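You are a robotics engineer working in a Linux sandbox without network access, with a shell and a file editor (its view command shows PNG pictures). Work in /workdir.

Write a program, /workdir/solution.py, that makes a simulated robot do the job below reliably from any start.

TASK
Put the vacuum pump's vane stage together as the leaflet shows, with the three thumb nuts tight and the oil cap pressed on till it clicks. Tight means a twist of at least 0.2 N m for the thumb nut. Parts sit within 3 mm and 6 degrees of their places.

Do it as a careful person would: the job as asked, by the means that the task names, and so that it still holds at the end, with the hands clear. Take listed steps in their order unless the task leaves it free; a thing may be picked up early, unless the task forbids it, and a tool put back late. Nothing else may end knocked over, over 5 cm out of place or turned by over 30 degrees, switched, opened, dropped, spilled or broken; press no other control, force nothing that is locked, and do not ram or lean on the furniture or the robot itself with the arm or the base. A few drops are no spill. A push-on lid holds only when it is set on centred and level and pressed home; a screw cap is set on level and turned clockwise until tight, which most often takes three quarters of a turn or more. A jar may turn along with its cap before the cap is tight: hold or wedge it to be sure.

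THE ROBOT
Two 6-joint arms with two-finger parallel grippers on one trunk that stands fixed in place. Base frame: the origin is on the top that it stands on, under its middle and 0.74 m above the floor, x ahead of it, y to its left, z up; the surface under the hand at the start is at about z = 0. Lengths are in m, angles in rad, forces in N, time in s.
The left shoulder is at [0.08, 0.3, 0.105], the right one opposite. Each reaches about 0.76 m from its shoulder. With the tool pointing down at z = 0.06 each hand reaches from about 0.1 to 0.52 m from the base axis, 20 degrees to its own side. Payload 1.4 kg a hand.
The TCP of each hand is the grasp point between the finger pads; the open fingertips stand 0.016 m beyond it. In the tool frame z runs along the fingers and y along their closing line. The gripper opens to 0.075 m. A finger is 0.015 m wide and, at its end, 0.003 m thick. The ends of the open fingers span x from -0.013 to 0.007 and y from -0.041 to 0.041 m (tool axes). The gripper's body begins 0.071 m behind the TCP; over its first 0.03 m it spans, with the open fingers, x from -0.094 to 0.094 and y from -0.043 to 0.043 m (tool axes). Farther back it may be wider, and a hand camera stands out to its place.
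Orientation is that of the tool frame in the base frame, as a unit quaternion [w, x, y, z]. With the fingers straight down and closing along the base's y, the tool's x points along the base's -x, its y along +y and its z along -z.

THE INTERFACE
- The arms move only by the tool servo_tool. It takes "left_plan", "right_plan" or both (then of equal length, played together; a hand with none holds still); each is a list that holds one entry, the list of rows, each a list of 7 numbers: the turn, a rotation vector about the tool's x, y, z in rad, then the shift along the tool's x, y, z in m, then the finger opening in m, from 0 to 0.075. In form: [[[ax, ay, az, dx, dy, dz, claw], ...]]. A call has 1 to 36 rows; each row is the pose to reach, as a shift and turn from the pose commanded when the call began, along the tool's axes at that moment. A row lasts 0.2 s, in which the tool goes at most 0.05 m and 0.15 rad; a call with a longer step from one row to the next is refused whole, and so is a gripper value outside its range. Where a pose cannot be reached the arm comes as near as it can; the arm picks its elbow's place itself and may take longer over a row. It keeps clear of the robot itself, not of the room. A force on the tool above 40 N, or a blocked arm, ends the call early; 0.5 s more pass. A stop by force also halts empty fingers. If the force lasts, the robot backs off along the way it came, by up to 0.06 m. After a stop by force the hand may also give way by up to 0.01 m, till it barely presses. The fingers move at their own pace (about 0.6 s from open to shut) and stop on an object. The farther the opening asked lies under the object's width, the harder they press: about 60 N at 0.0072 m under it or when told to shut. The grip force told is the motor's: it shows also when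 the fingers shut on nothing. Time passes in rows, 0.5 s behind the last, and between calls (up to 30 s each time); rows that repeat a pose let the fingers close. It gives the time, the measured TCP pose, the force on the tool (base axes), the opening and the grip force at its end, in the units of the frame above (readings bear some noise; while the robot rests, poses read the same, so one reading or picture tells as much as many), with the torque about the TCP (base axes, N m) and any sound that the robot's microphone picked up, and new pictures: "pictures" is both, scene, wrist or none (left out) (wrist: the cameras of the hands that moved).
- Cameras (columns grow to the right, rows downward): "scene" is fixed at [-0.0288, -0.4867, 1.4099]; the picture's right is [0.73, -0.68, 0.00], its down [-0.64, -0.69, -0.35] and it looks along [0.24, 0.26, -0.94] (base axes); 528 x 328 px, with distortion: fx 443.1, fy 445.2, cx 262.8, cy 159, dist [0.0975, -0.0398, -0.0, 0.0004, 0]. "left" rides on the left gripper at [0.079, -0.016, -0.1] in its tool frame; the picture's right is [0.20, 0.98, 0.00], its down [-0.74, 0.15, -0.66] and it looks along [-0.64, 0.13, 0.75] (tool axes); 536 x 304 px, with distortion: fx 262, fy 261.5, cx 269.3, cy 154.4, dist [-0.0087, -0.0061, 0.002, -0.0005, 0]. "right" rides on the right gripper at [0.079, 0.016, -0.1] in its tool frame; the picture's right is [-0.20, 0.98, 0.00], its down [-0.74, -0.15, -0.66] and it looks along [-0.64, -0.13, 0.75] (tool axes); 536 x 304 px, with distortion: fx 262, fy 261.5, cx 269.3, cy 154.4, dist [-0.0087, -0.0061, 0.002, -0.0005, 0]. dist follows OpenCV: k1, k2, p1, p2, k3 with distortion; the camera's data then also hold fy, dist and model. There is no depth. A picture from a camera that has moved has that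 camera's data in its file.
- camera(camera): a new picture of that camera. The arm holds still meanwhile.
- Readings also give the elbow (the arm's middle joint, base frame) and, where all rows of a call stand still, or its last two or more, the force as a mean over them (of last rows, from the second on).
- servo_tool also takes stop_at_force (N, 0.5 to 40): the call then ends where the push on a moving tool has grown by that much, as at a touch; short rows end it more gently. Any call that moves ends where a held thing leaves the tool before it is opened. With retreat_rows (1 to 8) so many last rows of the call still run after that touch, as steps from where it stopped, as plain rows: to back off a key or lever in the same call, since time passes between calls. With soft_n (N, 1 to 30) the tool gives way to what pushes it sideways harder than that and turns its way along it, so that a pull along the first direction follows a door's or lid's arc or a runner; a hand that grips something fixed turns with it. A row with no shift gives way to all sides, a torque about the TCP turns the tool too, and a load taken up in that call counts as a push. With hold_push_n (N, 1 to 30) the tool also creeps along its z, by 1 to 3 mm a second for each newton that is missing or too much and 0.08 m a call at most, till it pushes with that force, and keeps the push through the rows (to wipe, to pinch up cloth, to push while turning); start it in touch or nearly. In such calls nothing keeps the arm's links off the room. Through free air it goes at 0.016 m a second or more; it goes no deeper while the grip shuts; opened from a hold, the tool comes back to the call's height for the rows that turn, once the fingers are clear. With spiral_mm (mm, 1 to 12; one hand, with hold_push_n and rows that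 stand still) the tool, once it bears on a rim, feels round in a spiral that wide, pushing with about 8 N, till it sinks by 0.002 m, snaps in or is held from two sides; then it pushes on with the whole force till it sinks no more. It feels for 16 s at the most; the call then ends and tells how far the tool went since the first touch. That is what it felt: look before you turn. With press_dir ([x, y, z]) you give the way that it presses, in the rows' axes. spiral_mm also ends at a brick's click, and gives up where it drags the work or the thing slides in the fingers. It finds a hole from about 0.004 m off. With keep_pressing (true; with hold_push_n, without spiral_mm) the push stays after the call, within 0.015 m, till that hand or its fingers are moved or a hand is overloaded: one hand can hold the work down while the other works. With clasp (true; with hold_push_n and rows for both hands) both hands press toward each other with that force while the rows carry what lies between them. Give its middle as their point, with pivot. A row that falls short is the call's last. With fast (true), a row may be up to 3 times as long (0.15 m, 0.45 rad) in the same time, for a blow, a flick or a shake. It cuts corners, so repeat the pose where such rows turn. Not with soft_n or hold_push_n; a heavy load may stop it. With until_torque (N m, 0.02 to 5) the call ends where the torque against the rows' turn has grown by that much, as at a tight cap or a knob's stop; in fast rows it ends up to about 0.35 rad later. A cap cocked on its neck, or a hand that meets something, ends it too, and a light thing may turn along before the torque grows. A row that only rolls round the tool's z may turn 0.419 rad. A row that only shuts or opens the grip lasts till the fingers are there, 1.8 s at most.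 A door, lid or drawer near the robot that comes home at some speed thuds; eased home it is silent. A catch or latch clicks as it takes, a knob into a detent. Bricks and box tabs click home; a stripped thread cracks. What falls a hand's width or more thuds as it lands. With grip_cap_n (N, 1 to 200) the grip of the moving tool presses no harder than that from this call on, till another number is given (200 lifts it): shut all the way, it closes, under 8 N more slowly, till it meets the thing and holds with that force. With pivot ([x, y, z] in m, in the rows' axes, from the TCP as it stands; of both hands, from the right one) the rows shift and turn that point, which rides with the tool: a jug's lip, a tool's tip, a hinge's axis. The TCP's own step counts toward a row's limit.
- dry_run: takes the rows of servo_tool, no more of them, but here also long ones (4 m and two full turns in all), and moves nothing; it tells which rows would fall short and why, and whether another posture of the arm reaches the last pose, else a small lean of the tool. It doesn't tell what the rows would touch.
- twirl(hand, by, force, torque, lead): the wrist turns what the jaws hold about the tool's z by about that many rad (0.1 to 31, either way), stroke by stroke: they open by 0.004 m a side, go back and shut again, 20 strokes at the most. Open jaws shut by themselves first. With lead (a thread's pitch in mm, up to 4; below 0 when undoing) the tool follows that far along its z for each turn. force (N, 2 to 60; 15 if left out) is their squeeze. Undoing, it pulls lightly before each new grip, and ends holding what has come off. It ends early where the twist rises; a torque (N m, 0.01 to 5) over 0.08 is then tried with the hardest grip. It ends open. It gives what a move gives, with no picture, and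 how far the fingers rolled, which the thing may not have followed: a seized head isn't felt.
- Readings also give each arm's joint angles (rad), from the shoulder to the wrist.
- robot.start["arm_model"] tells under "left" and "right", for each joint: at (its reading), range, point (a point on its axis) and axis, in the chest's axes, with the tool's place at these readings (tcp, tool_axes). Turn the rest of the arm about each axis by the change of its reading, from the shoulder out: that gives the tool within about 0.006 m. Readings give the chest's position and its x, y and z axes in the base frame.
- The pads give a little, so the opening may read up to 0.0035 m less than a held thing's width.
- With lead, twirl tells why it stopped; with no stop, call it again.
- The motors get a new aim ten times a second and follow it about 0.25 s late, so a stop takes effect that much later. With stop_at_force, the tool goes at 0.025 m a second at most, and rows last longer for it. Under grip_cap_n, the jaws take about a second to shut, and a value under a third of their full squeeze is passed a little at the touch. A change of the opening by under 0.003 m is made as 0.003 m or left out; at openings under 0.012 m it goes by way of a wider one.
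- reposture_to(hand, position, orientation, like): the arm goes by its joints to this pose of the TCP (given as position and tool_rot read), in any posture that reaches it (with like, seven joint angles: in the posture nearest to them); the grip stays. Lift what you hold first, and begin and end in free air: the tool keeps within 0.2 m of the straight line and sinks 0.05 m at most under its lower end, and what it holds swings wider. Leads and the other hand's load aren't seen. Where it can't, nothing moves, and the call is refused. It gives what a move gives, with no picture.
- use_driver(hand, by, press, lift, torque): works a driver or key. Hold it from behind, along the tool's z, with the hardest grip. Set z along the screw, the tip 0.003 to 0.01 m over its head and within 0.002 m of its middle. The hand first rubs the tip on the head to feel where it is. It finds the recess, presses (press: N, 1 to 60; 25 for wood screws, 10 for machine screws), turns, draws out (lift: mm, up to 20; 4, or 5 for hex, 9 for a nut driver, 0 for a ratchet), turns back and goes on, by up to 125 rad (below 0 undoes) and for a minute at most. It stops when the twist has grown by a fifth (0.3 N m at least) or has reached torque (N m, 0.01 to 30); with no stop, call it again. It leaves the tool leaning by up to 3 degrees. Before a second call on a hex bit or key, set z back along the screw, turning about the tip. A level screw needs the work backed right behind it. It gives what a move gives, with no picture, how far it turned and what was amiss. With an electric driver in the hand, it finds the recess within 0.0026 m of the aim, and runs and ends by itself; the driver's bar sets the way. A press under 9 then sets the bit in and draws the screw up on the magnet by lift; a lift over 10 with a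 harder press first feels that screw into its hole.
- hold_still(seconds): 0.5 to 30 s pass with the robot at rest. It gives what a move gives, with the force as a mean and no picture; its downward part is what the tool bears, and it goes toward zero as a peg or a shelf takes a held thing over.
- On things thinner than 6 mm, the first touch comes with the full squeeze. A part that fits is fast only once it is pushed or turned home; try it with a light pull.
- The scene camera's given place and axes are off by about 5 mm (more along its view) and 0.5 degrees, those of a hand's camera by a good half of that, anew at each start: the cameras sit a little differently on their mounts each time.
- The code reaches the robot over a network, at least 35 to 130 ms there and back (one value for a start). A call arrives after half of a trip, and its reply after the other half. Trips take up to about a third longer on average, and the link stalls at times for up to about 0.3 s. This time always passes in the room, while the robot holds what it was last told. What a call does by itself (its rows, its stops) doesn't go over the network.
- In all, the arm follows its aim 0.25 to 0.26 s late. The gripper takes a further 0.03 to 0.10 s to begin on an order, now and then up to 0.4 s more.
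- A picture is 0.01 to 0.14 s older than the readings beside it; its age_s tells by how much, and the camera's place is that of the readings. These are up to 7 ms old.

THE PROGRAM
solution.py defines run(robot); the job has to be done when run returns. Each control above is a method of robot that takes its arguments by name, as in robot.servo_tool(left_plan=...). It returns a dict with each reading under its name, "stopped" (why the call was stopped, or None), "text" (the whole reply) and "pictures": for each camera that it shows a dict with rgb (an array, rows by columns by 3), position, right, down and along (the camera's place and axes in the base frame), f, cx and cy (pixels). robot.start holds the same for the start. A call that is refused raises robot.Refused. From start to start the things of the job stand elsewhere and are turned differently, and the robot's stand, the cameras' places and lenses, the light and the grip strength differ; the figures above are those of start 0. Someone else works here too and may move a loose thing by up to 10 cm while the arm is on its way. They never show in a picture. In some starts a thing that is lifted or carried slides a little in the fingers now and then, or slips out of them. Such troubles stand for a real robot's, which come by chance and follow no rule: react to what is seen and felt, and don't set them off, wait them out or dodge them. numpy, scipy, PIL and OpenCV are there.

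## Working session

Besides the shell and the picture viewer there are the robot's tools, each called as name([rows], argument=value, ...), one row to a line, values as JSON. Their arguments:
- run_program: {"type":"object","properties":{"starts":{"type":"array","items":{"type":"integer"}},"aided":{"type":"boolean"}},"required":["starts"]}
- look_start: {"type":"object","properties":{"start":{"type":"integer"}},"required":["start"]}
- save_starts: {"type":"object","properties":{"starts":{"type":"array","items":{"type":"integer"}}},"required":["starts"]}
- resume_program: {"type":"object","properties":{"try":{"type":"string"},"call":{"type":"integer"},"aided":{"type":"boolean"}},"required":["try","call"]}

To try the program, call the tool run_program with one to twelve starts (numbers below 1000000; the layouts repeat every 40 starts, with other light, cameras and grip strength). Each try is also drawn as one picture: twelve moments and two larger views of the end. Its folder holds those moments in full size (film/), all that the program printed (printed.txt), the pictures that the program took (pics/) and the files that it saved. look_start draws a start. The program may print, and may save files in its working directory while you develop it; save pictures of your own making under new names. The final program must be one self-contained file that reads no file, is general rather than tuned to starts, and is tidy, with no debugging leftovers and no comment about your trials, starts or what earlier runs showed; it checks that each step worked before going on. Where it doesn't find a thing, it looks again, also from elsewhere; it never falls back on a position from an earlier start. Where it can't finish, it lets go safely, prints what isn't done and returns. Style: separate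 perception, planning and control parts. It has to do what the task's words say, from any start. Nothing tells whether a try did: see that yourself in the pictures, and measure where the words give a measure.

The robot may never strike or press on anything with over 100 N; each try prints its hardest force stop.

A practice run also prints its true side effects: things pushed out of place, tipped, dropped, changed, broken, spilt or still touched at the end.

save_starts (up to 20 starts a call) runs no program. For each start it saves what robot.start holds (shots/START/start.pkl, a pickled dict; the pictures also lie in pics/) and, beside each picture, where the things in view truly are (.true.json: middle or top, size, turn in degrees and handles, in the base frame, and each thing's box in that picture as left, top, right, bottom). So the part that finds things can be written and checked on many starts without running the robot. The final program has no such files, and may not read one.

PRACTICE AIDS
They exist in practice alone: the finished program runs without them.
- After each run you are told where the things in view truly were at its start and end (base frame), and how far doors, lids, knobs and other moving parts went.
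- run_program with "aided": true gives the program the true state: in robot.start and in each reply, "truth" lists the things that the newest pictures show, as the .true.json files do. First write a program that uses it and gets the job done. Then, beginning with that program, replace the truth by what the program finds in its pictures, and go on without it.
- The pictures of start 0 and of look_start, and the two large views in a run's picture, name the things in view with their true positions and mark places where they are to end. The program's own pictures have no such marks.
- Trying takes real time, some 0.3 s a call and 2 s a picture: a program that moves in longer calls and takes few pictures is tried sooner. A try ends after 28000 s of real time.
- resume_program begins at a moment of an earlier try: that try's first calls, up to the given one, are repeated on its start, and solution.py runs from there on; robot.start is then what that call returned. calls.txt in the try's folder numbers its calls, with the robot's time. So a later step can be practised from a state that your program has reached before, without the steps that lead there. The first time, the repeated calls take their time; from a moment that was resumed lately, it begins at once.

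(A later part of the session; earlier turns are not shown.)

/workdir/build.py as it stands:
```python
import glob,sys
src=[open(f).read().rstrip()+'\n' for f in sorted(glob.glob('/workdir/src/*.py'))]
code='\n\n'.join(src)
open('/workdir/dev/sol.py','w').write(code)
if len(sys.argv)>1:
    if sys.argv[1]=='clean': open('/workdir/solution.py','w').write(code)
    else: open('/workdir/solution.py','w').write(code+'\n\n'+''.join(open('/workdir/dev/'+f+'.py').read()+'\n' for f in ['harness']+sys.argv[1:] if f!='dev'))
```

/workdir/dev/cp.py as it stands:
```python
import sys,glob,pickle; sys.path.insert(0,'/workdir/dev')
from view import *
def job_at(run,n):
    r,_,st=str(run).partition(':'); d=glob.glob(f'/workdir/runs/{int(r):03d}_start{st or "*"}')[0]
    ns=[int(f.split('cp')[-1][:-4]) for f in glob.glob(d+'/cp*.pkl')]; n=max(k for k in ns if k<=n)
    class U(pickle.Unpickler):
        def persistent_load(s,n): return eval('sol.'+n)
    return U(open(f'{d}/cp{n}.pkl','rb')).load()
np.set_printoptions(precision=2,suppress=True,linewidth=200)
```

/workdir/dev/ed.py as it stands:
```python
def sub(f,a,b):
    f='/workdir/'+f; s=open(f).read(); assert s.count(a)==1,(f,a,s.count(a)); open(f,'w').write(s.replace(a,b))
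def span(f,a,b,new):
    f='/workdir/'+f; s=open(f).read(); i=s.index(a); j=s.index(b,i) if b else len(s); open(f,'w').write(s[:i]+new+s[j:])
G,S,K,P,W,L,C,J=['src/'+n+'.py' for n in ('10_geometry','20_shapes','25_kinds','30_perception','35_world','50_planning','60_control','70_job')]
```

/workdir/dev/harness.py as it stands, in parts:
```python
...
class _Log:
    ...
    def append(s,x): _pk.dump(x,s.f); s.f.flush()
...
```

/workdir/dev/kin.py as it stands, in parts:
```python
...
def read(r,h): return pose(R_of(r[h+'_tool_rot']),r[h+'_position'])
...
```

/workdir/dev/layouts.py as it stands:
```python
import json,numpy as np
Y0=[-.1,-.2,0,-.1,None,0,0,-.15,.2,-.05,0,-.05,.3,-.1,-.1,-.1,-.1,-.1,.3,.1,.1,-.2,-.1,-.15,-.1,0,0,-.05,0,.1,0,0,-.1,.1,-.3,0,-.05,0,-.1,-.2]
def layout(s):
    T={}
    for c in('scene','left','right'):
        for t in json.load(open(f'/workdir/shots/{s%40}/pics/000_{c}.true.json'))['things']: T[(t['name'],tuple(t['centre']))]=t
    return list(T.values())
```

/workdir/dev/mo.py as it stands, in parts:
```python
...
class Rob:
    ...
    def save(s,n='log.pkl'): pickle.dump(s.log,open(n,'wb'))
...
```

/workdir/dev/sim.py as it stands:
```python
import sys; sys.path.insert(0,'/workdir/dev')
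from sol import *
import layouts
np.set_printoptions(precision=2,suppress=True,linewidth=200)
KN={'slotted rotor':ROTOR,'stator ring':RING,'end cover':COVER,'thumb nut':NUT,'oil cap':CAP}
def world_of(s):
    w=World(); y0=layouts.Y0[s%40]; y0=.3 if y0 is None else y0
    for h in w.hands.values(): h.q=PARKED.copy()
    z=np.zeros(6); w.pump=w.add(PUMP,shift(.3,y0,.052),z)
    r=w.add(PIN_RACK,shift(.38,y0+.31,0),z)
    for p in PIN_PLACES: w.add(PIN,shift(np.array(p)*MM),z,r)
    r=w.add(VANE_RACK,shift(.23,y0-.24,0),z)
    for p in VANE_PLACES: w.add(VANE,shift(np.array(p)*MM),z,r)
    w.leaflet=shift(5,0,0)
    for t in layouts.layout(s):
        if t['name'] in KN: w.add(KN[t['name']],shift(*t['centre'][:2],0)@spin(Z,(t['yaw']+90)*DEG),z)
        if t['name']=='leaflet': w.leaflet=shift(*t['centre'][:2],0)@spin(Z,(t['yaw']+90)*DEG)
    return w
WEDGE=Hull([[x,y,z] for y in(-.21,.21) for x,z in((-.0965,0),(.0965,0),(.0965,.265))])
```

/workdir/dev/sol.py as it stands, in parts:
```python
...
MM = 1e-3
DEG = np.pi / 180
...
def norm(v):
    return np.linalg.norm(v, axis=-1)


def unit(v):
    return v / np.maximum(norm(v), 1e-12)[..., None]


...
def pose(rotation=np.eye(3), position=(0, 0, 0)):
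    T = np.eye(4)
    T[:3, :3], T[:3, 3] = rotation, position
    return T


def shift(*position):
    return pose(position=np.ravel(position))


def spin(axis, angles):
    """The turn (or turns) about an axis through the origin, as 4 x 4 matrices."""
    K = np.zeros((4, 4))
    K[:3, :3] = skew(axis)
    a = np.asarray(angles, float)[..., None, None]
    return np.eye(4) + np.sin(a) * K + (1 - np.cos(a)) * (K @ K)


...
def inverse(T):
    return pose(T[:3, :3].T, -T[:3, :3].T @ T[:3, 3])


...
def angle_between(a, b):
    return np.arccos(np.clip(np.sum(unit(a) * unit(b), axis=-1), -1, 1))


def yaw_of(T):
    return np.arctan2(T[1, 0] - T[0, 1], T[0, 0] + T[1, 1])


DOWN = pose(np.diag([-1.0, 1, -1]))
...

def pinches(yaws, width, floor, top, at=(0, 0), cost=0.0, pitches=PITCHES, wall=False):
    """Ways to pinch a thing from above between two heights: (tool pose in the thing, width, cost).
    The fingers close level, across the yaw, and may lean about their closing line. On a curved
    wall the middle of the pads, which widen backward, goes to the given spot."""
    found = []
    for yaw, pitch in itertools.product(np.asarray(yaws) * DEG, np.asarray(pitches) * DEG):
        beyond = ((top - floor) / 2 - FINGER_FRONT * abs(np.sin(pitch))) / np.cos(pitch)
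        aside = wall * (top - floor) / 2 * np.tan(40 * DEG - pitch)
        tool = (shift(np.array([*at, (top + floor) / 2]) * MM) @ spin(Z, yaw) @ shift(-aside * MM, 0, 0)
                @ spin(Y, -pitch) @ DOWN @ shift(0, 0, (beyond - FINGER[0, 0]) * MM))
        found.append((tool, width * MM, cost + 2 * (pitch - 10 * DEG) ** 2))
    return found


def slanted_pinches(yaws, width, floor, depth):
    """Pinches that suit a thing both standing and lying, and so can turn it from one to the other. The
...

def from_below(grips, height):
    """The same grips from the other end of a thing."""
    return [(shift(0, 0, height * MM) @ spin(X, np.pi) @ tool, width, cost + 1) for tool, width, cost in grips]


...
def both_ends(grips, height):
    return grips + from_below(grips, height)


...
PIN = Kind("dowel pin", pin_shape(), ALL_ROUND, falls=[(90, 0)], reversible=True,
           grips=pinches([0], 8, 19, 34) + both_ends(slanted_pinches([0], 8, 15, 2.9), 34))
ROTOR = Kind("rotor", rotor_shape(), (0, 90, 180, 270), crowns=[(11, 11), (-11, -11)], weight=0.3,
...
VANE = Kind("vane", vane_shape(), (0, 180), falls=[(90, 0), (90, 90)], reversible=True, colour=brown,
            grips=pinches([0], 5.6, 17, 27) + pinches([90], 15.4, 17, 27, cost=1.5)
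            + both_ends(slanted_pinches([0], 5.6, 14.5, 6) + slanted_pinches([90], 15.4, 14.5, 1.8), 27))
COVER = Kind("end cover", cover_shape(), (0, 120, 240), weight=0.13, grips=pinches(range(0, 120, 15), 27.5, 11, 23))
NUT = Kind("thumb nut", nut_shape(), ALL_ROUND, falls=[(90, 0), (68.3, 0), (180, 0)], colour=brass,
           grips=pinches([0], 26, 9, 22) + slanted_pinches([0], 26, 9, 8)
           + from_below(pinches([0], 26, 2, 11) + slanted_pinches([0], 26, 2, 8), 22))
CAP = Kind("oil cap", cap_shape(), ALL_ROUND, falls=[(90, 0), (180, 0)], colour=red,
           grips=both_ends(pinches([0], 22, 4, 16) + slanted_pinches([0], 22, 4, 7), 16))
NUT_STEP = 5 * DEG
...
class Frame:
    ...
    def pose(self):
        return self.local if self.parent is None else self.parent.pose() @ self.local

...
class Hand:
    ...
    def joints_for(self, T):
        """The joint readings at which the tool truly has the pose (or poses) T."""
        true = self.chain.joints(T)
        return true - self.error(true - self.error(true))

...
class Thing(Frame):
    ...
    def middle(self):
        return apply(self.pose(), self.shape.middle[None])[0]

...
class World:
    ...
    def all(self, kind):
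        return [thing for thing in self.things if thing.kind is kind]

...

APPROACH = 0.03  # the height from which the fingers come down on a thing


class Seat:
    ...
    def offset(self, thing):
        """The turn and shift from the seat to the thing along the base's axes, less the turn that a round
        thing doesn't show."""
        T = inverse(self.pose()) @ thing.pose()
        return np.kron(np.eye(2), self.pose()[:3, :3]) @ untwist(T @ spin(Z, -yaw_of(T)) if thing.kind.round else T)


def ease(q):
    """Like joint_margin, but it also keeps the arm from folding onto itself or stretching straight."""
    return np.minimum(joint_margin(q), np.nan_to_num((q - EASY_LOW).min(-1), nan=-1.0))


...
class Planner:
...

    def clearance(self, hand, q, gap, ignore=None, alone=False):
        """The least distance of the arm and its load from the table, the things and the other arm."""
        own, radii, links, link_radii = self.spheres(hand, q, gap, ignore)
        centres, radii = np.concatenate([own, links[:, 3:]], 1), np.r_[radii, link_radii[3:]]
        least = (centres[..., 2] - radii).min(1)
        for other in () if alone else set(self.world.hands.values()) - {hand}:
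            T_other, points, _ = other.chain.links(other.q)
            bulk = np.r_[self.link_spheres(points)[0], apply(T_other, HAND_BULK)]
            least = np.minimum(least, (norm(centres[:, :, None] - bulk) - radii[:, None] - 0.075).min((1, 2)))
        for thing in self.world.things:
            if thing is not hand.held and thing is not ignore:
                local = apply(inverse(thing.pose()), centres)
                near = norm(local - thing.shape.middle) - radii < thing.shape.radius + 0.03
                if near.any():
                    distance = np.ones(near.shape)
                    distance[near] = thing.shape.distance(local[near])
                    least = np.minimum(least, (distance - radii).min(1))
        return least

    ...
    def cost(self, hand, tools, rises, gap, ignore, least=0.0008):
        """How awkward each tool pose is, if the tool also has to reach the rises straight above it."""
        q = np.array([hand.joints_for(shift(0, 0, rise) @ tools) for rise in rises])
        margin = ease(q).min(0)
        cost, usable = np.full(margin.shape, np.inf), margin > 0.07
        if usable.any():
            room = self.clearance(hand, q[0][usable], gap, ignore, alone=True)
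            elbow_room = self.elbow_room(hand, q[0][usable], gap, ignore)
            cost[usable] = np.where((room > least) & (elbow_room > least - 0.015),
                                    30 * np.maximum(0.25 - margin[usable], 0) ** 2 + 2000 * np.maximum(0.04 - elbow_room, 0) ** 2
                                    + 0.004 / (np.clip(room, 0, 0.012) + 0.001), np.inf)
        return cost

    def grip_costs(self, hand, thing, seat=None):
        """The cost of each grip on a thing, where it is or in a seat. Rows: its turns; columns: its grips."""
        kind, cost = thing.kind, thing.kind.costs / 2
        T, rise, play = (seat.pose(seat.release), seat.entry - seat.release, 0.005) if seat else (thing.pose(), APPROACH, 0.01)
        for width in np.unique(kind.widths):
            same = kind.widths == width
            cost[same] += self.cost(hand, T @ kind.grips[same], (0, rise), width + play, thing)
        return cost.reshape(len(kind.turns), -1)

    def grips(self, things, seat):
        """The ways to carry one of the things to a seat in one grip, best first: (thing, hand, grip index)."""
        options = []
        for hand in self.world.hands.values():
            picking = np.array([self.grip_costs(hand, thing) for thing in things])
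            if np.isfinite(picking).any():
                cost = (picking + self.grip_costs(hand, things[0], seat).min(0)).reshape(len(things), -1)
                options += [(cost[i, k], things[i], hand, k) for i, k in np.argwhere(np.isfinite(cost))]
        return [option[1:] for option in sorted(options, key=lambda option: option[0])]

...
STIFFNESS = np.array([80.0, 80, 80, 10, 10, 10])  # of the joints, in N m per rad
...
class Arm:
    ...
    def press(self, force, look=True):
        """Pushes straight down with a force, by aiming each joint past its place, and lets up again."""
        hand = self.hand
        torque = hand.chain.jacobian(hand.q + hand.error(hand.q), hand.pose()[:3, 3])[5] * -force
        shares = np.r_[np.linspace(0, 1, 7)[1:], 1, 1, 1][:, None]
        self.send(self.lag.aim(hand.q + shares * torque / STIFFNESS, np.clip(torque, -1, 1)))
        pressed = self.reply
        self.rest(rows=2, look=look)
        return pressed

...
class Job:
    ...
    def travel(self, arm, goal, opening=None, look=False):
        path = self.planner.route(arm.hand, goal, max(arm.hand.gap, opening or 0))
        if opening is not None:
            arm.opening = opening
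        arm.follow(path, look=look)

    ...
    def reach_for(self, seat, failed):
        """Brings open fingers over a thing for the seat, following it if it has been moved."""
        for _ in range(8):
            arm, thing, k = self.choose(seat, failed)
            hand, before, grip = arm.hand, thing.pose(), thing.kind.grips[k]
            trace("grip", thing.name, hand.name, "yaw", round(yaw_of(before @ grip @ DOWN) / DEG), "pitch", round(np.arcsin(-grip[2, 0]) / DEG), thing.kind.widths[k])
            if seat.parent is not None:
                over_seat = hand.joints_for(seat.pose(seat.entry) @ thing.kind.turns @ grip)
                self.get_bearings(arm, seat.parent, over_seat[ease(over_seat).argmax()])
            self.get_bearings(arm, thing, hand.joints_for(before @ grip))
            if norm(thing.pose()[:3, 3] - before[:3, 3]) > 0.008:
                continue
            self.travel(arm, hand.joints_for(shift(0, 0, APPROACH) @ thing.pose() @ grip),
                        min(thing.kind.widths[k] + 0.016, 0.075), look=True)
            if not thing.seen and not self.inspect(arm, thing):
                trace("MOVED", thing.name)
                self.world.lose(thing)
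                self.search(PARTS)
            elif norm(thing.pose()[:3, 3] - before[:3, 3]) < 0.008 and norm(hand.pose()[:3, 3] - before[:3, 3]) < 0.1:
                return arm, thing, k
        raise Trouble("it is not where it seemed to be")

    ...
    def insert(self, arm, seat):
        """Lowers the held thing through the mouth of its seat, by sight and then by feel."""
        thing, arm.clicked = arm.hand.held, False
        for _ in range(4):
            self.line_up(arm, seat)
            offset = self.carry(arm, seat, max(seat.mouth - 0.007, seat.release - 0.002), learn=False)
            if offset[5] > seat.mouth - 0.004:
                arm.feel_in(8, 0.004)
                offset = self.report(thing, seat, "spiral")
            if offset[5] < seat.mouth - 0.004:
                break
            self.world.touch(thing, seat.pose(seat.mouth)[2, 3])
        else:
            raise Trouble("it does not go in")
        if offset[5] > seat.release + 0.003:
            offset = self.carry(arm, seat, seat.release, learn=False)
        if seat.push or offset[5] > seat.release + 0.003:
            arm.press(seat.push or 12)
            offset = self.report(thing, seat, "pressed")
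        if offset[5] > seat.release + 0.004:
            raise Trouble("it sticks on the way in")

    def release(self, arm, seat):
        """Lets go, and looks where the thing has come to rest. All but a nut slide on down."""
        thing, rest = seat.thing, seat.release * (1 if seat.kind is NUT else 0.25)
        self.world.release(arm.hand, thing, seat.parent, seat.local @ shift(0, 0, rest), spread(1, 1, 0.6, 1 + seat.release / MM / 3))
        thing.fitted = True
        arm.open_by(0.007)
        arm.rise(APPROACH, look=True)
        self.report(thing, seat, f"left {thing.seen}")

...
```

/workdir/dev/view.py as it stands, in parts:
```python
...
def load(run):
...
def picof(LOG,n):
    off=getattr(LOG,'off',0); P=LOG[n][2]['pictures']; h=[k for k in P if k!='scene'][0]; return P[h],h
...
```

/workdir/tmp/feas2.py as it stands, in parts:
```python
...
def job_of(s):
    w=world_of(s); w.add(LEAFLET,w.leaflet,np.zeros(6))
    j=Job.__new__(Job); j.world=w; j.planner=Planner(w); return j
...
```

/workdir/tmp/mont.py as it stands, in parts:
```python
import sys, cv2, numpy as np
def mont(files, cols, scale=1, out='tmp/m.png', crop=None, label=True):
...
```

```bash
cd /workdir/dev; cat > e10.py <<'E'
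from ed import *
sub(K,'def pinches(yaws, width, floor, top, at=(0, 0), cost=0.0, pitches','def pinches(yaws, width, floor, top, at=(0, 0), cost=0.0, pitches')
sub(K,'found.append((tool, width * MM, cost + 2 * (pitch - 10 * DEG) ** 2))','found.append((tool, width * MM, cost))')
sub(K,'''def from_below(''','''def end_pinches(length, radius, floor):
    """Pinches on the two ends of a lying thing."""
    upright = shift(0, 0, length / 2 * MM) @ spin(X, -np.pi / 2) @ shift(0, 0, -radius * MM)
    return [(upright @ tool, width, 4.0) for tool, width, _ in pinches((0, 180), length, floor, 2 * radius, pitches=(-20, 0, 20, 40))]


def from_below(''')
sub(K,'both_ends(slanted_pinches([0], 8, 15, 2.9), 34))','both_ends(slanted_pinches([0], 8, 15, 2.9), 34) + end_pinches(34, 4, 1.1))')
sub(K,'''pinches([90], 15.4, 17, 27, cost=1.5)
''','''pinches([90], 15.4, 17, 27, cost=1.5) + end_pinches(27, 2.8, 1.1)
''')
sub(K,'slanted_pinches([0], 26, 9, 8)\n','slanted_pinches([0], 26, 9, 8) + end_pinches(22, 13, 5)\n')
sub(K,'slanted_pinches([0], 22, 4, 7), 16))','slanted_pinches([0], 22, 4, 7), 16) + end_pinches(16, 11, 4))')
sub(L,'''        margin = ease(q).min(0)
        cost, usable = np.full(margin.shape, np.inf), margin > 0.07
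''','''        margin, lean = ease(q).min(0), angle_between(tools[..., :3, :3] @ NATURAL_DOWN, -Z)
        cost, usable = np.full(margin.shape, np.inf), (margin > 0.07) & (lean < 58 * DEG)
''')
sub(L,'''                                    + 0.004 / (np.clip(room, 0, 0.012) + 0.001), np.inf)''','''                                    + 0.004 / (np.clip(room, 0, 0.012) + 0.001) + lean[usable] ** 2, np.inf)''')
sub(L,'''

APPROACH = 0.03''','''NATURAL_DOWN = unit(np.array([0.176, 0, 1]))  # in the tool frame, as the hand works best leaning a little
APPROACH = 0.03''')
sub(L,'else (thing.pose(), APPROACH, 0.01)','else (thing.pose(), APPROACH, 0.007)')
sub(L,'''    def grips(self, things''','''    def opening(self, hand, thing, k):
        """How wide to open the fingers for a grip: as wide as leaves them room."""
        q, gaps = hand.joints_for(thing.pose() @ thing.kind.grips[k:k + 1]), thing.kind.widths[k] + np.arange(0.007, 0.0161, 0.003)
        room = [self.clearance(hand, q, gap, thing, alone=True, table=False)[0] for gap in gaps]
        return min(gaps[np.minimum(room, (gaps - thing.kind.widths[k]) / 2).argmax()], 0.075)

    def grips(self, things''')
sub(L,'''def clearance(self, hand, q, gap, ignore=None, alone=False):''','''def clearance(self, hand, q, gap, ignore=None, alone=False, table=True):''')
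sub(L,'''        least = (centres[..., 2] - radii).min(1)
''','''        least = (centres[..., 2] - radii).min(1) if table else np.ones(len(q))
''')
sub(J,'''            self.travel(arm, hand.joints_for(shift(0, 0, APPROACH) @ thing.pose() @ grip),
                        min(thing.kind.widths[k] + 0.016, 0.075), look=True)''','''            self.travel(arm, hand.joints_for(shift(0, 0, APPROACH) @ thing.pose() @ grip), self.planner.opening(hand, thing, k), look=True)''')
sub(C,'''        shares = np.r_''','''        torque *= min(1.0, 0.33 / abs(torque / STIFFNESS).max())
        shares = np.r_''')
sub(C,'''"""Pushes straight down with a force, by aiming each joint past its place, and lets up again."""''','''"""Pushes straight down with a force, or as much of it as the wrist bears, by aiming each joint
        past its place. Then it lets up again."""''')
sub(J,'''        if offset[5] > seat.release + 0.004:
            raise''','''        if offset[5] > seat.release + 0.004 and not seat.push:
            raise''')
sub(J,'''        """Lets go, and looks where the thing has come to rest. All but a nut slide on down."""
        thing, rest = seat.thing, seat.release * (1 if seat.kind is NUT else 0.25)
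''','''        """Lets go, and looks where the thing has come to rest. All but a nut or a push fit slide on down."""
        thing = seat.thing
        rest = np.clip(seat.offset(thing)[5], 0, seat.mouth - 0.004) * (1 if seat.kind is NUT or seat.push else 0.25)
''')
E
python e10.py; cd ..; python build.py; python - <<'E'
import sys; sys.path.insert(0,'/workdir/dev')
from sol import *
t=spin(Y,-10*DEG)@DOWN; print(t[:3,:3]@NATURAL_DOWN)
E
export OMP_NUM_THREADS=1; (python tmp/feas2.py 1 90 > tmp/o1.txt 2>&1 & python tmp/feas2.py 2 60 5 > tmp/o2.txt 2>&1; wait); cat tmp/o1.txt tmp/o2.txt | wc -l;  cat tmp/o1.txt tmp/o2.txt | grep FAIL; cat tmp/o1.txt tmp/o2.txt | grep -v FAIL | awk '{n=gsub(/>/,">"); c[$3" "n]++} END{for(k in c) print k,c[k]}' | sort
```

```text
[ 3.17138751e-04  0.00000000e+00 -9.99999950e-01]
119
14 1 dowel pin 1 [407. 215.] 1 FAIL Trouble('there is no way to grip it') 3
12 6 vane 2 [274.  44.] 9 FAIL Trouble('there is no way to grip it') 1
11 5 vane 2 [ 191. -228.] 17 FAIL Trouble('there is no way to grip it') 1
1 4 vane 2 [ 176. -416.] 36 FAIL Trouble('there is no way to grip it') 1
5 6 vane 1 [ 205. -237.] 1 FAIL Trouble('there is no way to grip it') 1
1 7 vane 2 [ 269. -413.] 9 FAIL Trouble('there is no way to grip it') 1
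24 5 vane 1 [ 206. -319.] 4 FAIL Trouble('there is no way to grip it') 1
30 5 vane 1 [ 213. -233.] 1 FAIL Trouble('there is no way to grip it') 1
3 5 vane 1 [ 205. -310.] 1 FAIL Trouble('there is no way to grip it') 1
37 5 vane 1 [ 208. -302.] 2 FAIL Trouble('there is no way to grip it') 1
12 5 vane 2 [273.   0.] 7 FAIL Trouble('there is no way to grip it') 1
dowel 1 6
dowel 2 8
oil 1 3
oil 2 5
thumb 1 10
thumb 2 8
vane 1 21
vane 2 45
vane 3 2
```

```bash
cd /workdir; dev/tr 26:23 | grep -e found -e TROUBLE -e grip -e MOVED -e dry | tail -32 | cut -c1-220 | uniq -f1 -c | tail -22; python - <<'E'
import sys; sys.path.insert(0,'/workdir/dev')
import layouts, numpy as np
for s in range(40):
    for t in layouts.layout(s):
        c=np.array(t['centre'][:2])
        if t['name'] in('thumb nut','oil cap','slotted rotor','stator ring','end cover'):
            d=min(np.hypot(*(c-[.06,.3])),np.hypot(*(c-[.06,-.3])))
            if d<.105+.03*(t['name'] not in('thumb nut','oil cap')): print(s,t['name'],c,round(d,3),end='; ')
E
```

```text
      1 [1134] at grip [1.55 1.21 0.27] [-4.06 -5.97 29.65]
      1 [1136] at grip [0.3  0.92 0.16] [2.03 0.14 2.63]
      1 [1137] at grip [0.32 0.91 0.16] [2.04 0.16 2.59]
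      1 [1138] at grip [0.35 0.86 0.17] [1.98 0.12 2.54]
      1 [1139] at grip [0.4  0.56 0.09] [ 1.88 -0.52  2.2 ]
      1 [1140] at grip [ 0.43  0.28 -0.02] [ 1.97 -0.87  1.76]
      1 [1141] at grip [-0.03  0.59 -0.39] [ 2.29 -0.71  1.46]
      1 [1155] at grip [ 0.84 -0.44 -0.63] [ 7.4  -2.85 28.37]
      1 [1157] at grip [0.43 0.52 0.04] [ 1.52 -0.96 -1.  ]
      1 [1230] at grip [ 0.45  0.4  -0.7 ] [-0.39 -1.83 -0.61]
      1 [1304] at grip [ 0.42  0.41 -0.59] [-0.48 -1.51 -0.15]
      1 [1378] at grip [ 0.4   0.36 -0.58] [-0.67 -0.62 -0.56]
      1 [1452] at grip [ 0.31  0.26 -0.64] [-0.23 -1.86  0.1 ]
      1 [1525] at grip [ 0.27  0.28 -0.46] [-0.15 -1.06 -0.53]
      1 [1598] at grip [ 0.22  0.23 -0.48] [-0.48 -1.1  -0.06]
      1 [1672] at grip [ 0.3   0.21 -0.21] [ 0.02 -1.27 -0.54]
      1 [1745] at grip [ 0.32  0.21 -0.55] [-0.17 -0.65 -0.17]
      1 [1819] at grip [ 0.14  0.29 -0.45] [ 0.01 -0.32  0.08]
      1 [1893] at grip [ 0.41  0.29 -0.52] [-0.13  0.33  0.88]
      1 [1967] at grip [ 0.26  0.11 -0.59] [ 1.34 -1.27 -0.13]
      1 [2041] at grip [ 0.42  0.32 -0.34] [ 1.21 -0.78  0.15]
      8 [2072] TROUBLE there is no way to grip it
23 thumb nut [ 0.131 -0.331] 0.077; 34 thumb nut [ 0.147 -0.28 ] 0.089; 
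```

```bash
cd /workdir; python - <<'E'
import sys; sys.path.insert(0,'/workdir/dev')
from cp import *
LOG,EV=load('26:23')
ims=[]
for n,l in enumerate(LOG[:30]):
    if n and not isinstance(l[2],str) and l[2].get('pictures'): print(n,picof(LOG,n)[1],end=' ')
from PIL import Image
im=Image.open('/workdir/shots/23/pics/000_scene.png'); im.resize((im.width*2,im.height*2),Image.LANCZOS).save('/workdir/tmp/b.png')
E
python dev/view.py 26:23 8 10 12 -s 1.1 -c 2 -n
```

```text
2 left 4 right 6 right 8 right 10 right 12 right 16 left 18 left 20 left 22 left 23 left 25 left 26 left 28 left 29 left 
```

View /workdir/tmp/a.png

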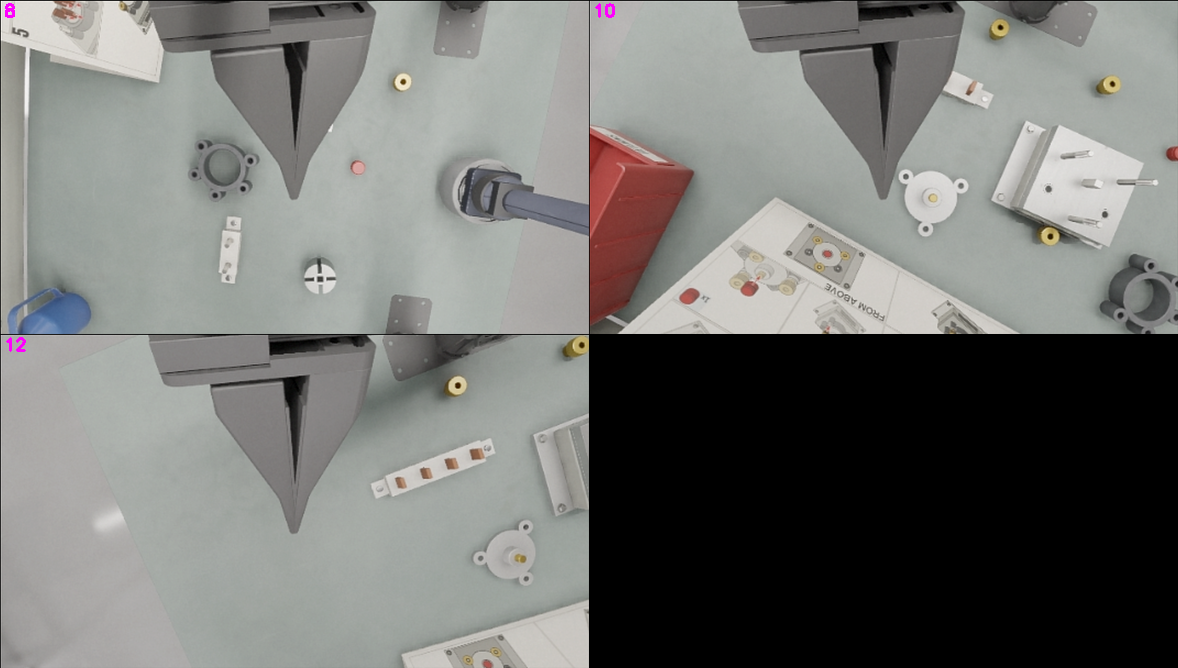

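```bash
cd /workdir/dev; cat > e10.py <<'E'
from ed import *
span(K,'def end_pinches','def from_below','''def end_pinches(length, radius, floor, roll=0):
    """Pinches on the two ends of a lying thing."""
    lying = shift(0, 0, radius * MM) @ spin(X, np.pi / 2) @ spin(Z, roll * DEG) @ shift(0, 0, -length / 2 * MM)
    return [(inverse(lying) @ tool, width, 4.0) for tool, width, _ in pinches((0, 180), length, floor, 2 * radius, pitches=(-20, 0, 20, 40))]


''')
sub(K,' + end_pinches(27, 2.8, 1.1)\n','\n            + end_pinches(27, 2.8, 1.1) + end_pinches(27, 7.7, 3, roll=90)\n')
E
python e10.py; cd ..; python build.py; grep -e found runs/026_start23/trace.txt | grep nut; cat > tmp/b2.py <<'E'
import sys; sys.argv=['','1','0']; exec(open('/workdir/tmp/feas2.py').read())
for s,p in ((23,(.131,-.331)),(34,(.147,-.28))):
  for dx in (0,-.005,-.01,-.015,-.02):
    j=job_of(s); w=j.world; nut=min(w.all(NUT),key=lambda t:norm(t.middle()[:2]-p)); nut.local=shift(dx,0,0)@nut.local
    out=[]
    for h in w.hands.values():
        c=j.planner.grip_costs(h,nut).ravel(); o=np.argsort(c)[:3]
        out+=[(h.name,int(np.isfinite(c).sum()))]+[(round(yaw_of(nut.pose()@NUT.grips[k]@DOWN)/DEG),round(np.arcsin(-(nut.pose()@NUT.grips[k])[2,0])/DEG),round(float(c[k]),1)) for k in o if np.isfinite(c[k])]
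    print(s,dx,*out)
E
python tmp/b2.py
```

```text
[6] found thumb nut 0.8474753037472073 108.0 [ 128.08 -148.2 ] -3.670334812564643e-07
[10] found thumb nut 0.8447299308847562 102.0 [ 362.43 -146.07] -3.532712332954881e-06
[12] found thumb nut 0.8404119448137711 42.0 [ 113.04 -329.32] 1.7319468301544347e-07
[1132] found thumb nut 0.7918824725504023 88.0 [ 364.51 -155.32] 1.3302497535620917e-05
23 0 ('left', 0) ('right', 5) (-89, -45, 6.6) (31, -40, 7.3) (-89, -40, 7.6)
23 -0.005 ('left', 0) ('right', 4) (-89, -45, 7.2) (-89, -40, 8.4) (31, -40, 8.5)
23 -0.01 ('left', 0) ('right', 2) (-89, -45, 7.8) (-74, -40, 8.2)
23 -0.015 ('left', 0) ('right', 2) (-89, -45, 8.3) (-74, -40, 8.5)
23 -0.02 ('left', 0) ('right', 2) (-74, -45, 8.5) (-89, -45, 8.9)
34 0 ('left', 7) (-122, 50, 2.4) (-122, 50, 4.0) (-107, 50, 4.2) ('right', 5) (88, -20, 6.6) (-62, -20, 6.6) (-77, -45, 7.2)
34 -0.005 ('left', 6) (-122, 50, 2.8) (-122, 50, 4.5) (-107, 50, 4.7) ('right', 2) (-77, -45, 8.2) (-77, -40, 8.5)
34 -0.01 ('left', 5) (-122, 50, 3.4) (-122, 50, 5.0) (-107, 50, 5.2) ('right', 0)
34 -0.015 ('left', 5) (-122, 50, 4.0) (-122, 50, 5.7) (-107, 50, 6.1) ('right', 0)
34 -0.02 ('left', 3) (-122, 50, 4.6) (-122, 50, 6.3) (-122, 45, 7.6) ('right', 2) (58, -40, 8.0) (58, -45, 8.4)
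```

```bash
cd /workdir; python build.py full
```

```text
(no output)
```

run_program(starts=[1,39,7,23,34,18,29,33], aided=true)

```text
start 1: the program ran to its end; ended at 1388 s after 566 calls; force stops 0; side effects: none; picture: runs/027_start1/film.png
truly, at the start (base frame, m): dowel pin middle [0.38, 0.132, 0.021], turned -90.0 degrees; slotted rotor middle [0.568, -0.001, 0.014], turned -143.0 degrees; stator ring middle [0.266, 0.148, 0.014], turned -156.0 degrees; vane middle [0.23, -0.383, 0.018], turned 0.0 degrees; vane middle [0.23, -0.421, 0.018], turned 0.0 degrees; vane middle [0.23, -0.459, 0.018], turned 0.0 degrees; vane middle [0.23, -0.497, 0.018], turned 0.0 degrees; end cover middle [0.342, -0.426, 0.016], turned 174.0 degrees; thumb nut middle [0.092, -0.459, 0.011], turned 121.0 degrees; thumb nut middle [0.192, -0.133, 0.011], turned -104.0 degrees; thumb nut middle [0.36, -0.008, 0.011], turned 19.0 degrees; oil cap middle [0.297, -0.055, 0.008], turned 24.0 degrees; oil can middle [0.66, 0.3, 0.093], turned -75.0 degrees
truly, at the end (base frame, m): dowel pin middle [0.323, -0.241, 0.057], turned -60.0 degrees; dowel pin middle [0.324, -0.159, 0.057], turned 171.0 degrees; slotted rotor middle [0.297, -0.2, 0.066], turned -179.0 degrees; stator ring middle [0.309, -0.2, 0.066], turned -90.0 degrees; vane middle [0.298, -0.218, 0.066], turned -89.0 degrees; vane middle [0.279, -0.201, 0.066], turned 2.0 degrees; vane middle [0.317, -0.2, 0.066], turned 0.0 degrees; vane middle [0.297, -0.18, 0.066], turned 91.0 degrees; end cover middle [0.296, -0.208, 0.095], turned 150.0 degrees; thumb nut middle [0.277, -0.241, 0.099], turned -89.0 degrees; thumb nut middle [0.347, -0.2, 0.099], turned 40.0 degrees; thumb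 nut middle [0.277, -0.159, 0.099], turned -70.0 degrees; oil cap middle [0.3, -0.2, 0.11], turned -37.0 degrees; leaflet middle [0.58, -0.357, 0.133], turned -101.0 degrees
thumb nut: it slipped out of the fingers
The vane stage is together, the nuts are tight and the cap is on.

start 39: the program ran to its end; ended at 1361 s after 527 calls; force stops 0; side effects: none; picture: runs/027_start39/film.png
truly, at the start (base frame, m): slotted rotor middle [0.304, 0.167, 0.014], turned -47.0 degrees; stator ring middle [0.16, -0.024, 0.014], turned -8.0 degrees; vane middle [0.23, -0.383, 0.018], turned 0.0 degrees; vane middle [0.23, -0.421, 0.018], turned 0.0 degrees; vane middle [0.23, -0.459, 0.018], turned 0.0 degrees; vane middle [0.23, -0.497, 0.018], turned 0.0 degrees; end cover middle [0.33, -0.589, 0.016], turned -59.0 degrees; thumb nut middle [0.322, -0.43, 0.011], turned -145.0 degrees; thumb nut middle [0.374, -0.105, 0.011], turned 58.0 degrees; thumb nut middle [0.065, -0.51, 0.011], turned 152.0 degrees; oil cap middle [0.285, 0.034, 0.008], turned 119.0 degrees; oil can middle [0.66, 0.3, 0.093], turned -75.0 degrees; leaflet middle [0.574, -0.411, 0.133], turned -94.0 degrees
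truly, at the end (base frame, m): dowel pin middle [0.323, -0.159, 0.057], turned -101.0 degrees; slotted rotor middle [0.297, -0.2, 0.066], turned -180.0 degrees; stator ring middle [0.309, -0.2, 0.066], turned -90.0 degrees; end cover middle [0.295, -0.208, 0.095], turned 150.0 degrees; thumb nut middle [0.277, -0.159, 0.099], turned -161.0 degrees; thumb nut middle [0.277, -0.241, 0.099], turned -48.0 degrees; thumb nut middle [0.347, -0.2, 0.099], turned 52.0 degrees; oil cap middle [0.3, -0.199, 0.11], turned 101.0 degrees; leaflet middle [0.574, -0.411, 0.133], turned -94.0 degrees
The vane stage is together, the nuts are tight and the cap is on.

start 7: the program ran to its end; ended at 1278 s after 512 calls; force stops 0; side effects: none; picture: runs/027_start7/film.png
truly, at the start (base frame, m): dowel pin middle [0.38, 0.182, 0.021], turned -90.0 degrees; dowel pin middle [0.38, 0.138, 0.021], turned -90.0 degrees; slotted rotor middle [0.189, 0.078, 0.014], turned -80.0 degrees; stator ring middle [0.598, -0.001, 0.014], turned 173.0 degrees; end cover middle [0.345, -0.562, 0.016], turned 143.0 degrees; thumb nut middle [0.179, -0.254, 0.011], turned -148.0 degrees; thumb nut middle [0.407, 0.001, 0.011], turned -141.0 degrees; oil cap middle [0.273, 0.016, 0.008], turned -86.0 degrees; leaflet middle [0.639, -0.397, 0.133], turned -96.0 degrees; oil can middle [0.66, 0.35, 0.093], turned -75.0 degrees
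truly, at the end (base frame, m): dowel pin middle [0.324, -0.191, 0.057], turned -50.0 degrees; dowel pin middle [0.323, -0.109, 0.057], turned -2.0 degrees; stator ring middle [0.309, -0.15, 0.066], turned -90.0 degrees; vane middle [0.315, -0.151, 0.066], turned -1.0 degrees; vane middle [0.297, -0.169, 0.066], turned -92.0 degrees; vane middle [0.279, -0.15, 0.066], turned -2.0 degrees; vane middle [0.297, -0.132, 0.066], turned 89.0 degrees; end cover middle [0.296, -0.158, 0.096], turned 150.0 degrees; thumb nut middle [0.347, -0.15, 0.099], turned -172.0 degrees; thumb nut middle [0.277, -0.191, 0.099], turned 18.0 degrees; thumb nut middle [0.277, -0.109, 0.099], turned -157.0 degrees; oil cap middle [0.3, -0.15, 0.11], turned -101.0 degrees; leaflet middle [0.639, -0.397, 0.133], turned -96.0 degrees
The vane stage is together, the nuts are tight and the cap is on.

start 23: the program ran to its end; ended at 273 s after 92 calls; force stops 0; side effects: none; picture: runs/027_start23/film.png
truly, at the start (base frame, m): dowel pin middle [0.38, 0.182, 0.021], turned -90.0 degrees; slotted rotor middle [0.224, 0.177, 0.014], turned -79.0 degrees; stator ring middle [0.403, 0.024, 0.014], turned -9.0 degrees; vane middle [0.23, -0.333, 0.018], turned 0.0 degrees; vane middle [0.23, -0.371, 0.018], turned 0.0 degrees; vane middle [0.23, -0.409, 0.018], turned 0.0 degrees; vane middle [0.23, -0.447, 0.018], turned 0.0 degrees; end cover middle [0.406, -0.317, 0.016], turned -75.0 degrees; thumb nut middle [0.14, -0.149, 0.011], turned 159.0 degrees; thumb nut middle [0.131, -0.331, 0.011], turned 91.0 degrees; thumb nut middle [0.378, -0.146, 0.011], turned 47.0 degrees; oil cap middle [0.186, -0.01, 0.008], turned -86.0 degrees; oil can middle [0.66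, 0.35, 0.093], turned -75.0 degrees; leaflet middle [0.605, -0.326, 0.133], turned -95.0 degrees
truly, at the end (base frame, m): slotted rotor middle [0.224, 0.177, 0.014], turned -79.0 degrees; stator ring middle [0.403, 0.024, 0.014], turned -9.0 degrees; vane middle [0.23, -0.333, 0.018], turned 0.0 degrees; vane middle [0.23, -0.371, 0.018], turned 0.0 degrees; vane middle [0.23, -0.409, 0.018], turned 0.0 degrees; vane middle [0.23, -0.447, 0.018], turned 0.0 degrees; end cover middle [0.406, -0.317, 0.016], turned -75.0 degrees; thumb nut middle [0.14, -0.149, 0.011], turned 159.0 degrees; thumb nut middle [0.131, -0.331, 0.011], turned 91.0 degrees; thumb nut middle [0.378, -0.146, 0.011], turned 47.0 degrees; oil cap middle [0.186, -0.01, 0.008], turned -86.0 degrees; leaflet middle [0.605, -0.326, 0.133], turned -95.0 degrees
"solution.py", line 1820, in search
    raise Impasse("found no " + ", no ".join(kind.name for kind in kinds))
<run_path>.Impasse: found no end cover

Not done: 2 x dowel pin, 1 x rotor, 1 x stator ring, 4 x vane, 1 x end cover, 3 x thumb nut, 1 x oil cap.

start 34: the program ran to its end; ended at 1456 s after 659 calls; force stops 0; side effects: none; picture: runs/027_start34/film.png
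truly, at the start (base frame, m): slotted rotor middle [0.103, -0.163, 0.014], turned -80.0 degrees; stator ring middle [0.341, -0.096, 0.014], turned 63.0 degrees; vane middle [0.23, -0.483, 0.018], turned 0.0 degrees; vane middle [0.23, -0.521, 0.018], turned 0.0 degrees; vane middle [0.23, -0.559, 0.018], turned 0.0 degrees; vane middle [0.23, -0.597, 0.018], turned 0.0 degrees; end cover middle [0.343, -0.498, 0.016], turned 132.0 degrees; thumb nut middle [0.064, -0.478, 0.011], turned -69.0 degrees; thumb nut middle [0.147, -0.28, 0.011], turned 28.0 degrees; oil cap middle [0.433, -0.252, 0.008], turned 34.0 degrees; leaflet middle [0.583, -0.426, 0.133], turned -84.0 degrees; oil can middle [0.66, 0.2, 0.093], turned -75.0 degrees
truly, at the end (base frame, m): stator ring middle [0.309, -0.3, 0.066], turned -90.0 degrees; end cover middle [0.31, -0.299, 0.095], turned -90.0 degrees; thumb nut middle [0.277, -0.259, 0.099], turned 98.0 degrees; thumb nut middle [0.347, -0.3, 0.099], turned 31.0 degrees; thumb nut middle [0.277, -0.341, 0.099], turned 154.0 degrees; oil cap middle [0.3, -0.299, 0.11], turned -67.0 degrees; leaflet middle [0.583, -0.426, 0.133], turned -84.0 degrees
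rotor: the fingers do not get to it
thumb nut: no grip on it is left to try
thumb nut: the fingers do not get to it
thumb nut: the fingers do not get to it
thumb nut: the fingers do not get to it
thumb nut: no grip on it is left to try
The vane stage is together, the nuts are tight and the cap is on.

start 18: the program ran to its end; ended at 1413 s after 584 calls; force stops 0; side effects: none; picture: runs/027_start18/film.png
truly, at the start (base frame, m): dowel pin middle [0.38, 0.632, 0.021], turned -90.0 degrees; dowel pin middle [0.38, 0.588, 0.021], turned -90.0 degrees; slotted rotor middle [0.181, 0.615, 0.014], turned 12.0 degrees; stator ring middle [0.346, 0.479, 0.014], turned 1.0 degrees; end cover middle [0.329, -0.069, 0.016], turned -74.0 degrees; thumb nut middle [0.073, 0.155, 0.011], turned -8.0 degrees; thumb nut middle [0.17, 0.39, 0.011], turned 137.0 degrees; thumb nut middle [0.06, 0.072, 0.011], turned -27.0 degrees; oil cap middle [0.466, 0.517, 0.008], turned -159.0 degrees; parts bin middle [0.62, -0.28, 0.063], turned -92.0 degrees; leaflet middle [0.602, 0.061, 0.133], turned -86.0 degrees
truly, at the end (base frame, m): dowel pin middle [0.323, 0.259, 0.057], turned 119.0 degrees; stator ring middle [0.309, 0.3, 0.066], turned -90.0 degrees; end cover middle [0.31, 0.301, 0.095], turned -90.0 degrees; thumb nut middle [0.277, 0.259, 0.099], turned -68.0 degrees; thumb nut middle [0.347, 0.3, 0.099], turned 69.0 degrees; thumb nut middle [0.277, 0.341, 0.099], turned -122.0 degrees; oil cap middle [0.3, 0.301, 0.11], turned -146.0 degrees
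thumb nut: it slipped out of the fingers
The vane stage is together, the nuts are tight and the cap is on.

start 29: the program ran to its end; ended at 1591 s after 608 calls; force stops 0; side effects: none; picture: runs/027_start29/film.png
truly, at the start (base frame, m): dowel pin middle [0.38, 0.432, 0.021], turned -90.0 degrees; dowel pin middle [0.38, 0.388, 0.021], turned -90.0 degrees; slotted rotor middle [0.249, 0.576, 0.014], turned 177.0 degrees; stator ring middle [0.133, 0.446, 0.014], turned -175.0 degrees; end cover middle [0.327, -0.25, 0.016], turned -127.0 degrees; thumb nut middle [0.147, 0.053, 0.011], turned -98.0 degrees; thumb nut middle [0.169, -0.014, 0.011], turned 135.0 degrees; thumb nut middle [0.298, -0.06, 0.011], turned -33.0 degrees; oil cap middle [0.458, 0.12, 0.008], turned -20.0 degrees; leaflet middle [0.567, -0.159, 0.133], turned -87.0 degrees; parts bin middle [0.62, -0.48, 0.063], turned -92.0 degrees; oil can middle [0.66, 0.6, 0.093], turned -75.0 degrees
truly, at the end (base frame, m): stator ring middle [0.309, 0.1, 0.066], turned -90.0 degrees; end cover middle [0.31, 0.1, 0.095], turned -90.0 degrees; thumb nut middle [0.277, 0.141, 0.099], turned 1.0 degrees; thumb nut middle [0.347, 0.1, 0.099], turned 144.0 degrees; thumb nut middle [0.277, 0.059, 0.099], turned -41.0 degrees; oil cap middle [0.3, 0.1, 0.11], turned 25.0 degrees
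The vane stage is together, the nuts are tight and the cap is on.

start 33: the program ran to its end; ended at 1408 s after 565 calls; force stops 0; side effects: none; picture: runs/027_start33/film.png
truly, at the start (base frame, m): dowel pin middle [0.38, 0.432, 0.021], turned -90.0 degrees; dowel pin middle [0.38, 0.388, 0.021], turned -90.0 degrees; slotted rotor middle [0.072, 0.477, 0.014], turned 73.0 degrees; stator ring middle [0.23, 0.328, 0.014], turned 160.0 degrees; vane middle [0.23, -0.083, 0.018], turned 0.0 degrees; vane middle [0.23, -0.121, 0.018], turned 0.0 degrees; vane middle [0.23, -0.159, 0.018], turned 0.0 degrees; vane middle [0.23, -0.197, 0.018], turned 0.0 degrees; end cover middle [0.368, -0.17, 0.016], turned 146.0 degrees; thumb nut middle [0.28, -0.014, 0.011], turned 173.0 degrees; thumb nut middle [0.329, -0.052, 0.011], turned 84.0 degrees; thumb nut middle [0.394, 0.191, 0.011], turned -65.0 degrees; oil cap middle [0.146, 0.147, 0.008], turned -99.0 degrees; leaflet middle [0.612, -0.118, 0.133], turned -90.0 degrees; parts bin middle [0.62, -0.48, 0.063], turned -92.0 degrees; oil can middle [0.66, 0.6, 0.093], turned -75.0 degrees
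truly, at the end (base frame, m): dowel pin middle [0.323, 0.059, 0.057], turned 46.0 degrees; stator ring middle [0.309, 0.1, 0.066], turned -90.0 degrees; end cover middle [0.295, 0.092, 0.095], turned 150.0 degrees; thumb nut middle [0.277, 0.059, 0.099], turned 119.0 degrees; thumb nut middle [0.347, 0.1, 0.099], turned 92.0 degrees; thumb nut middle [0.277, 0.141, 0.099], turned -54.0 degrees; oil cap middle [0.3, 0.1, 0.11], turned -158.0 degrees; parts bin middle [0.62, -0.48, 0.063], turned -92.0 degrees
The vane stage is together, the nuts are tight and the cap is on.
```

```bash
cd /workdir; N=14 dev/rep 27; grep found runs/027_start23/trace.txt | cut -c1-100
```

```text
== start1 calls 566 done 15 spirals 4 tamps 0 | 0.51 0.66 0.43 0.49 0.55 
[433] gap 0.0 F [-0.8, -1.3, -1.7] stopped in row 7 (right hand): the held thing left the tool; the commanded pose is now the measured one {'stopped i
[433] TROUBLE it slipped out of the fingers
== start7 calls 512 done 15 spirals 2 tamps 0 | 0.48 0.43 0.50 0.74 0.46 
== start18 calls 584 done 15 spirals 4 tamps 0 | 0.48 0.55 0.52 0.60 0.51 
[152] gap 0.0 F [-1.1, 1.0, -0.8] stopped in row 14 (left hand): the held thing left the tool; the commanded pose is now the measured one {'stopped in
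[152] TROUBLE it slipped out of the fingers
[294] gap 0.0423 F [-0.2, 1.8, -0.9] {'left hand out of reach, approached as far as the arm can': "row 19 (row 19: the arm would meet the robot's body
[296] gap 0.0423 F [0.7, 1.2, 1.1] {'left hand out of reach, approached as far as the arm can': "row 6 (row 6: the arm would meet the robot's body; sh
[298] gap 0.0423 F [0.9, -0.2, 0.2] {'left hand out of reach, approached as far as the arm can': "row 1 (row 1: the arm would meet the robot's body; s
== start23 calls 92 done 0 spirals 0 tamps 0 | 
== start29 calls 608 done 15 spirals 5 tamps 0 | 0.44 0.47 0.43 0.62 0.46 
== start33 calls 565 done 15 spirals 3 tamps 0 | 0.46 0.33 0.50 0.48 0.55 0.59 
== start34 calls 659 done 15 spirals 5 tamps 0 | 0.44 0.75 0.43 0.45 0.44 
[57] gap 0.0682 F [-0.9, 0.7, -1.0] stopped in row 20 (right hand): the arm was blocked (arm near the robot's body); the commanded pose is now the mea
[59] gap 0.0682 F [0.8, 0.3, 5.7] {'right hand out of reach, approached as far as the arm can': "row 5 (row 5: the arm would meet the robot's body; sh
[61] gap 0.0682 F [0.8, -0.3, 2.6] {'right hand out of reach, approached as far as the arm can': "row 2 (row 2: the arm would meet the robot's body; s
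[63] gap 0.0682 F [1.3, 0.3, 2.7] {'right hand out of reach, approached as far as the arm can': "row 1 (row 1: the arm would meet the robot's body; sh
[65] gap 0.0682 F [1.5, 0.2, -0.3] {'right hand out of reach, approached as far as the arm can': "row 1 (row 1: the arm would meet the robot's body; s
[67] gap 0.0682 F [-0.6, 0.2, 0.6] {'right hand out of reach, approached as far as the arm can': "row 2 (row 2: the arm would meet the robot's body; s
[69] gap 0.0682 F [1.3, 0.6, 2.1] {'right hand out of reach, approached as far as the arm can': "row 1 (row 1: the arm would meet the robot's body; sh
[71] gap 0.0682 F [0.5, 0.5, 1.3] {'right hand out of reach, approached as far as the arm can': "row 1 (row 1: the arm would meet the robot's body; sh
[71] TROUBLE the fingers do not get to it
[381] TROUBLE no grip on it is left to try
[390] gap 0.0419 F [0.6, 0.1, 0.8] {'left hand out of reach, approached as far as the arm can': 'row 5 (row 5: the arm would meet the other arm; short
[392] gap 0.0419 F [0.4, 2.4, 0.0] {'left hand out of reach, approached as far as the arm can': 'row 1 (row 1: the arm would meet the other arm; short
[394] gap 0.0419 F [-1.1, 0.9, 0.2] {'left hand out of reach, approached as far as the arm can': 'row 1 (row 1: the arm would meet the other arm; shor
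[396] gap 0.0419 F [-1.0, 0.9, -0.4] {'left hand out of reach, approached as far as the arm can': 'row 1 (row 1: the arm would meet the other arm; sho
== start39 calls 527 done 15 spirals 3 tamps 0 | 0.43 0.47 0.44 0.67 0.61 
[60] MOVED rotor
[6] found leaflet 0.93 256 [ 740.4 -291.2  132.5] [-0.  0.  1.] -2
[6] found stator ring 0.82 674 [397.2  23.6  14. ] [-0. -0.  1.] 82
[6] found rotor 0.92 238 [216.6 176.1  14. ] [-0. -0.  1.] 11
[6] found thumb nut 0.85 106 [ 132.2 -150.6   11. ] [ 0. -0.  1.] 0
[6] found thumb nut 0.74 110 [ 390.2 -321.4   11. ] [-0.  0.  1.] 0
[6] found oil cap 0.81 84 [178.3 -11.1   8. ] [ 0. -0.  1.] 0
[8] found pump base 0.82 1049 [ 283.3 -149.7   51.5] [ 0. -0.  1.] 0
[8] found thumb nut 0.82 106 [ 361.1 -146.    11. ] [ 0. -0.  1.] 0
[9] found pin rack 0.92 178 [362.3 161.4   7.4] [-0. -0.  1.] 180
[11] found vane rack 0.9 292 [ 213.7 -390.1    6.3] [-0.  0.  1.] 0
    raise Impasse("found no " + ", no ".join(kind.name for kind in kinds))
<run_path>.Impasse: found no end cover
```

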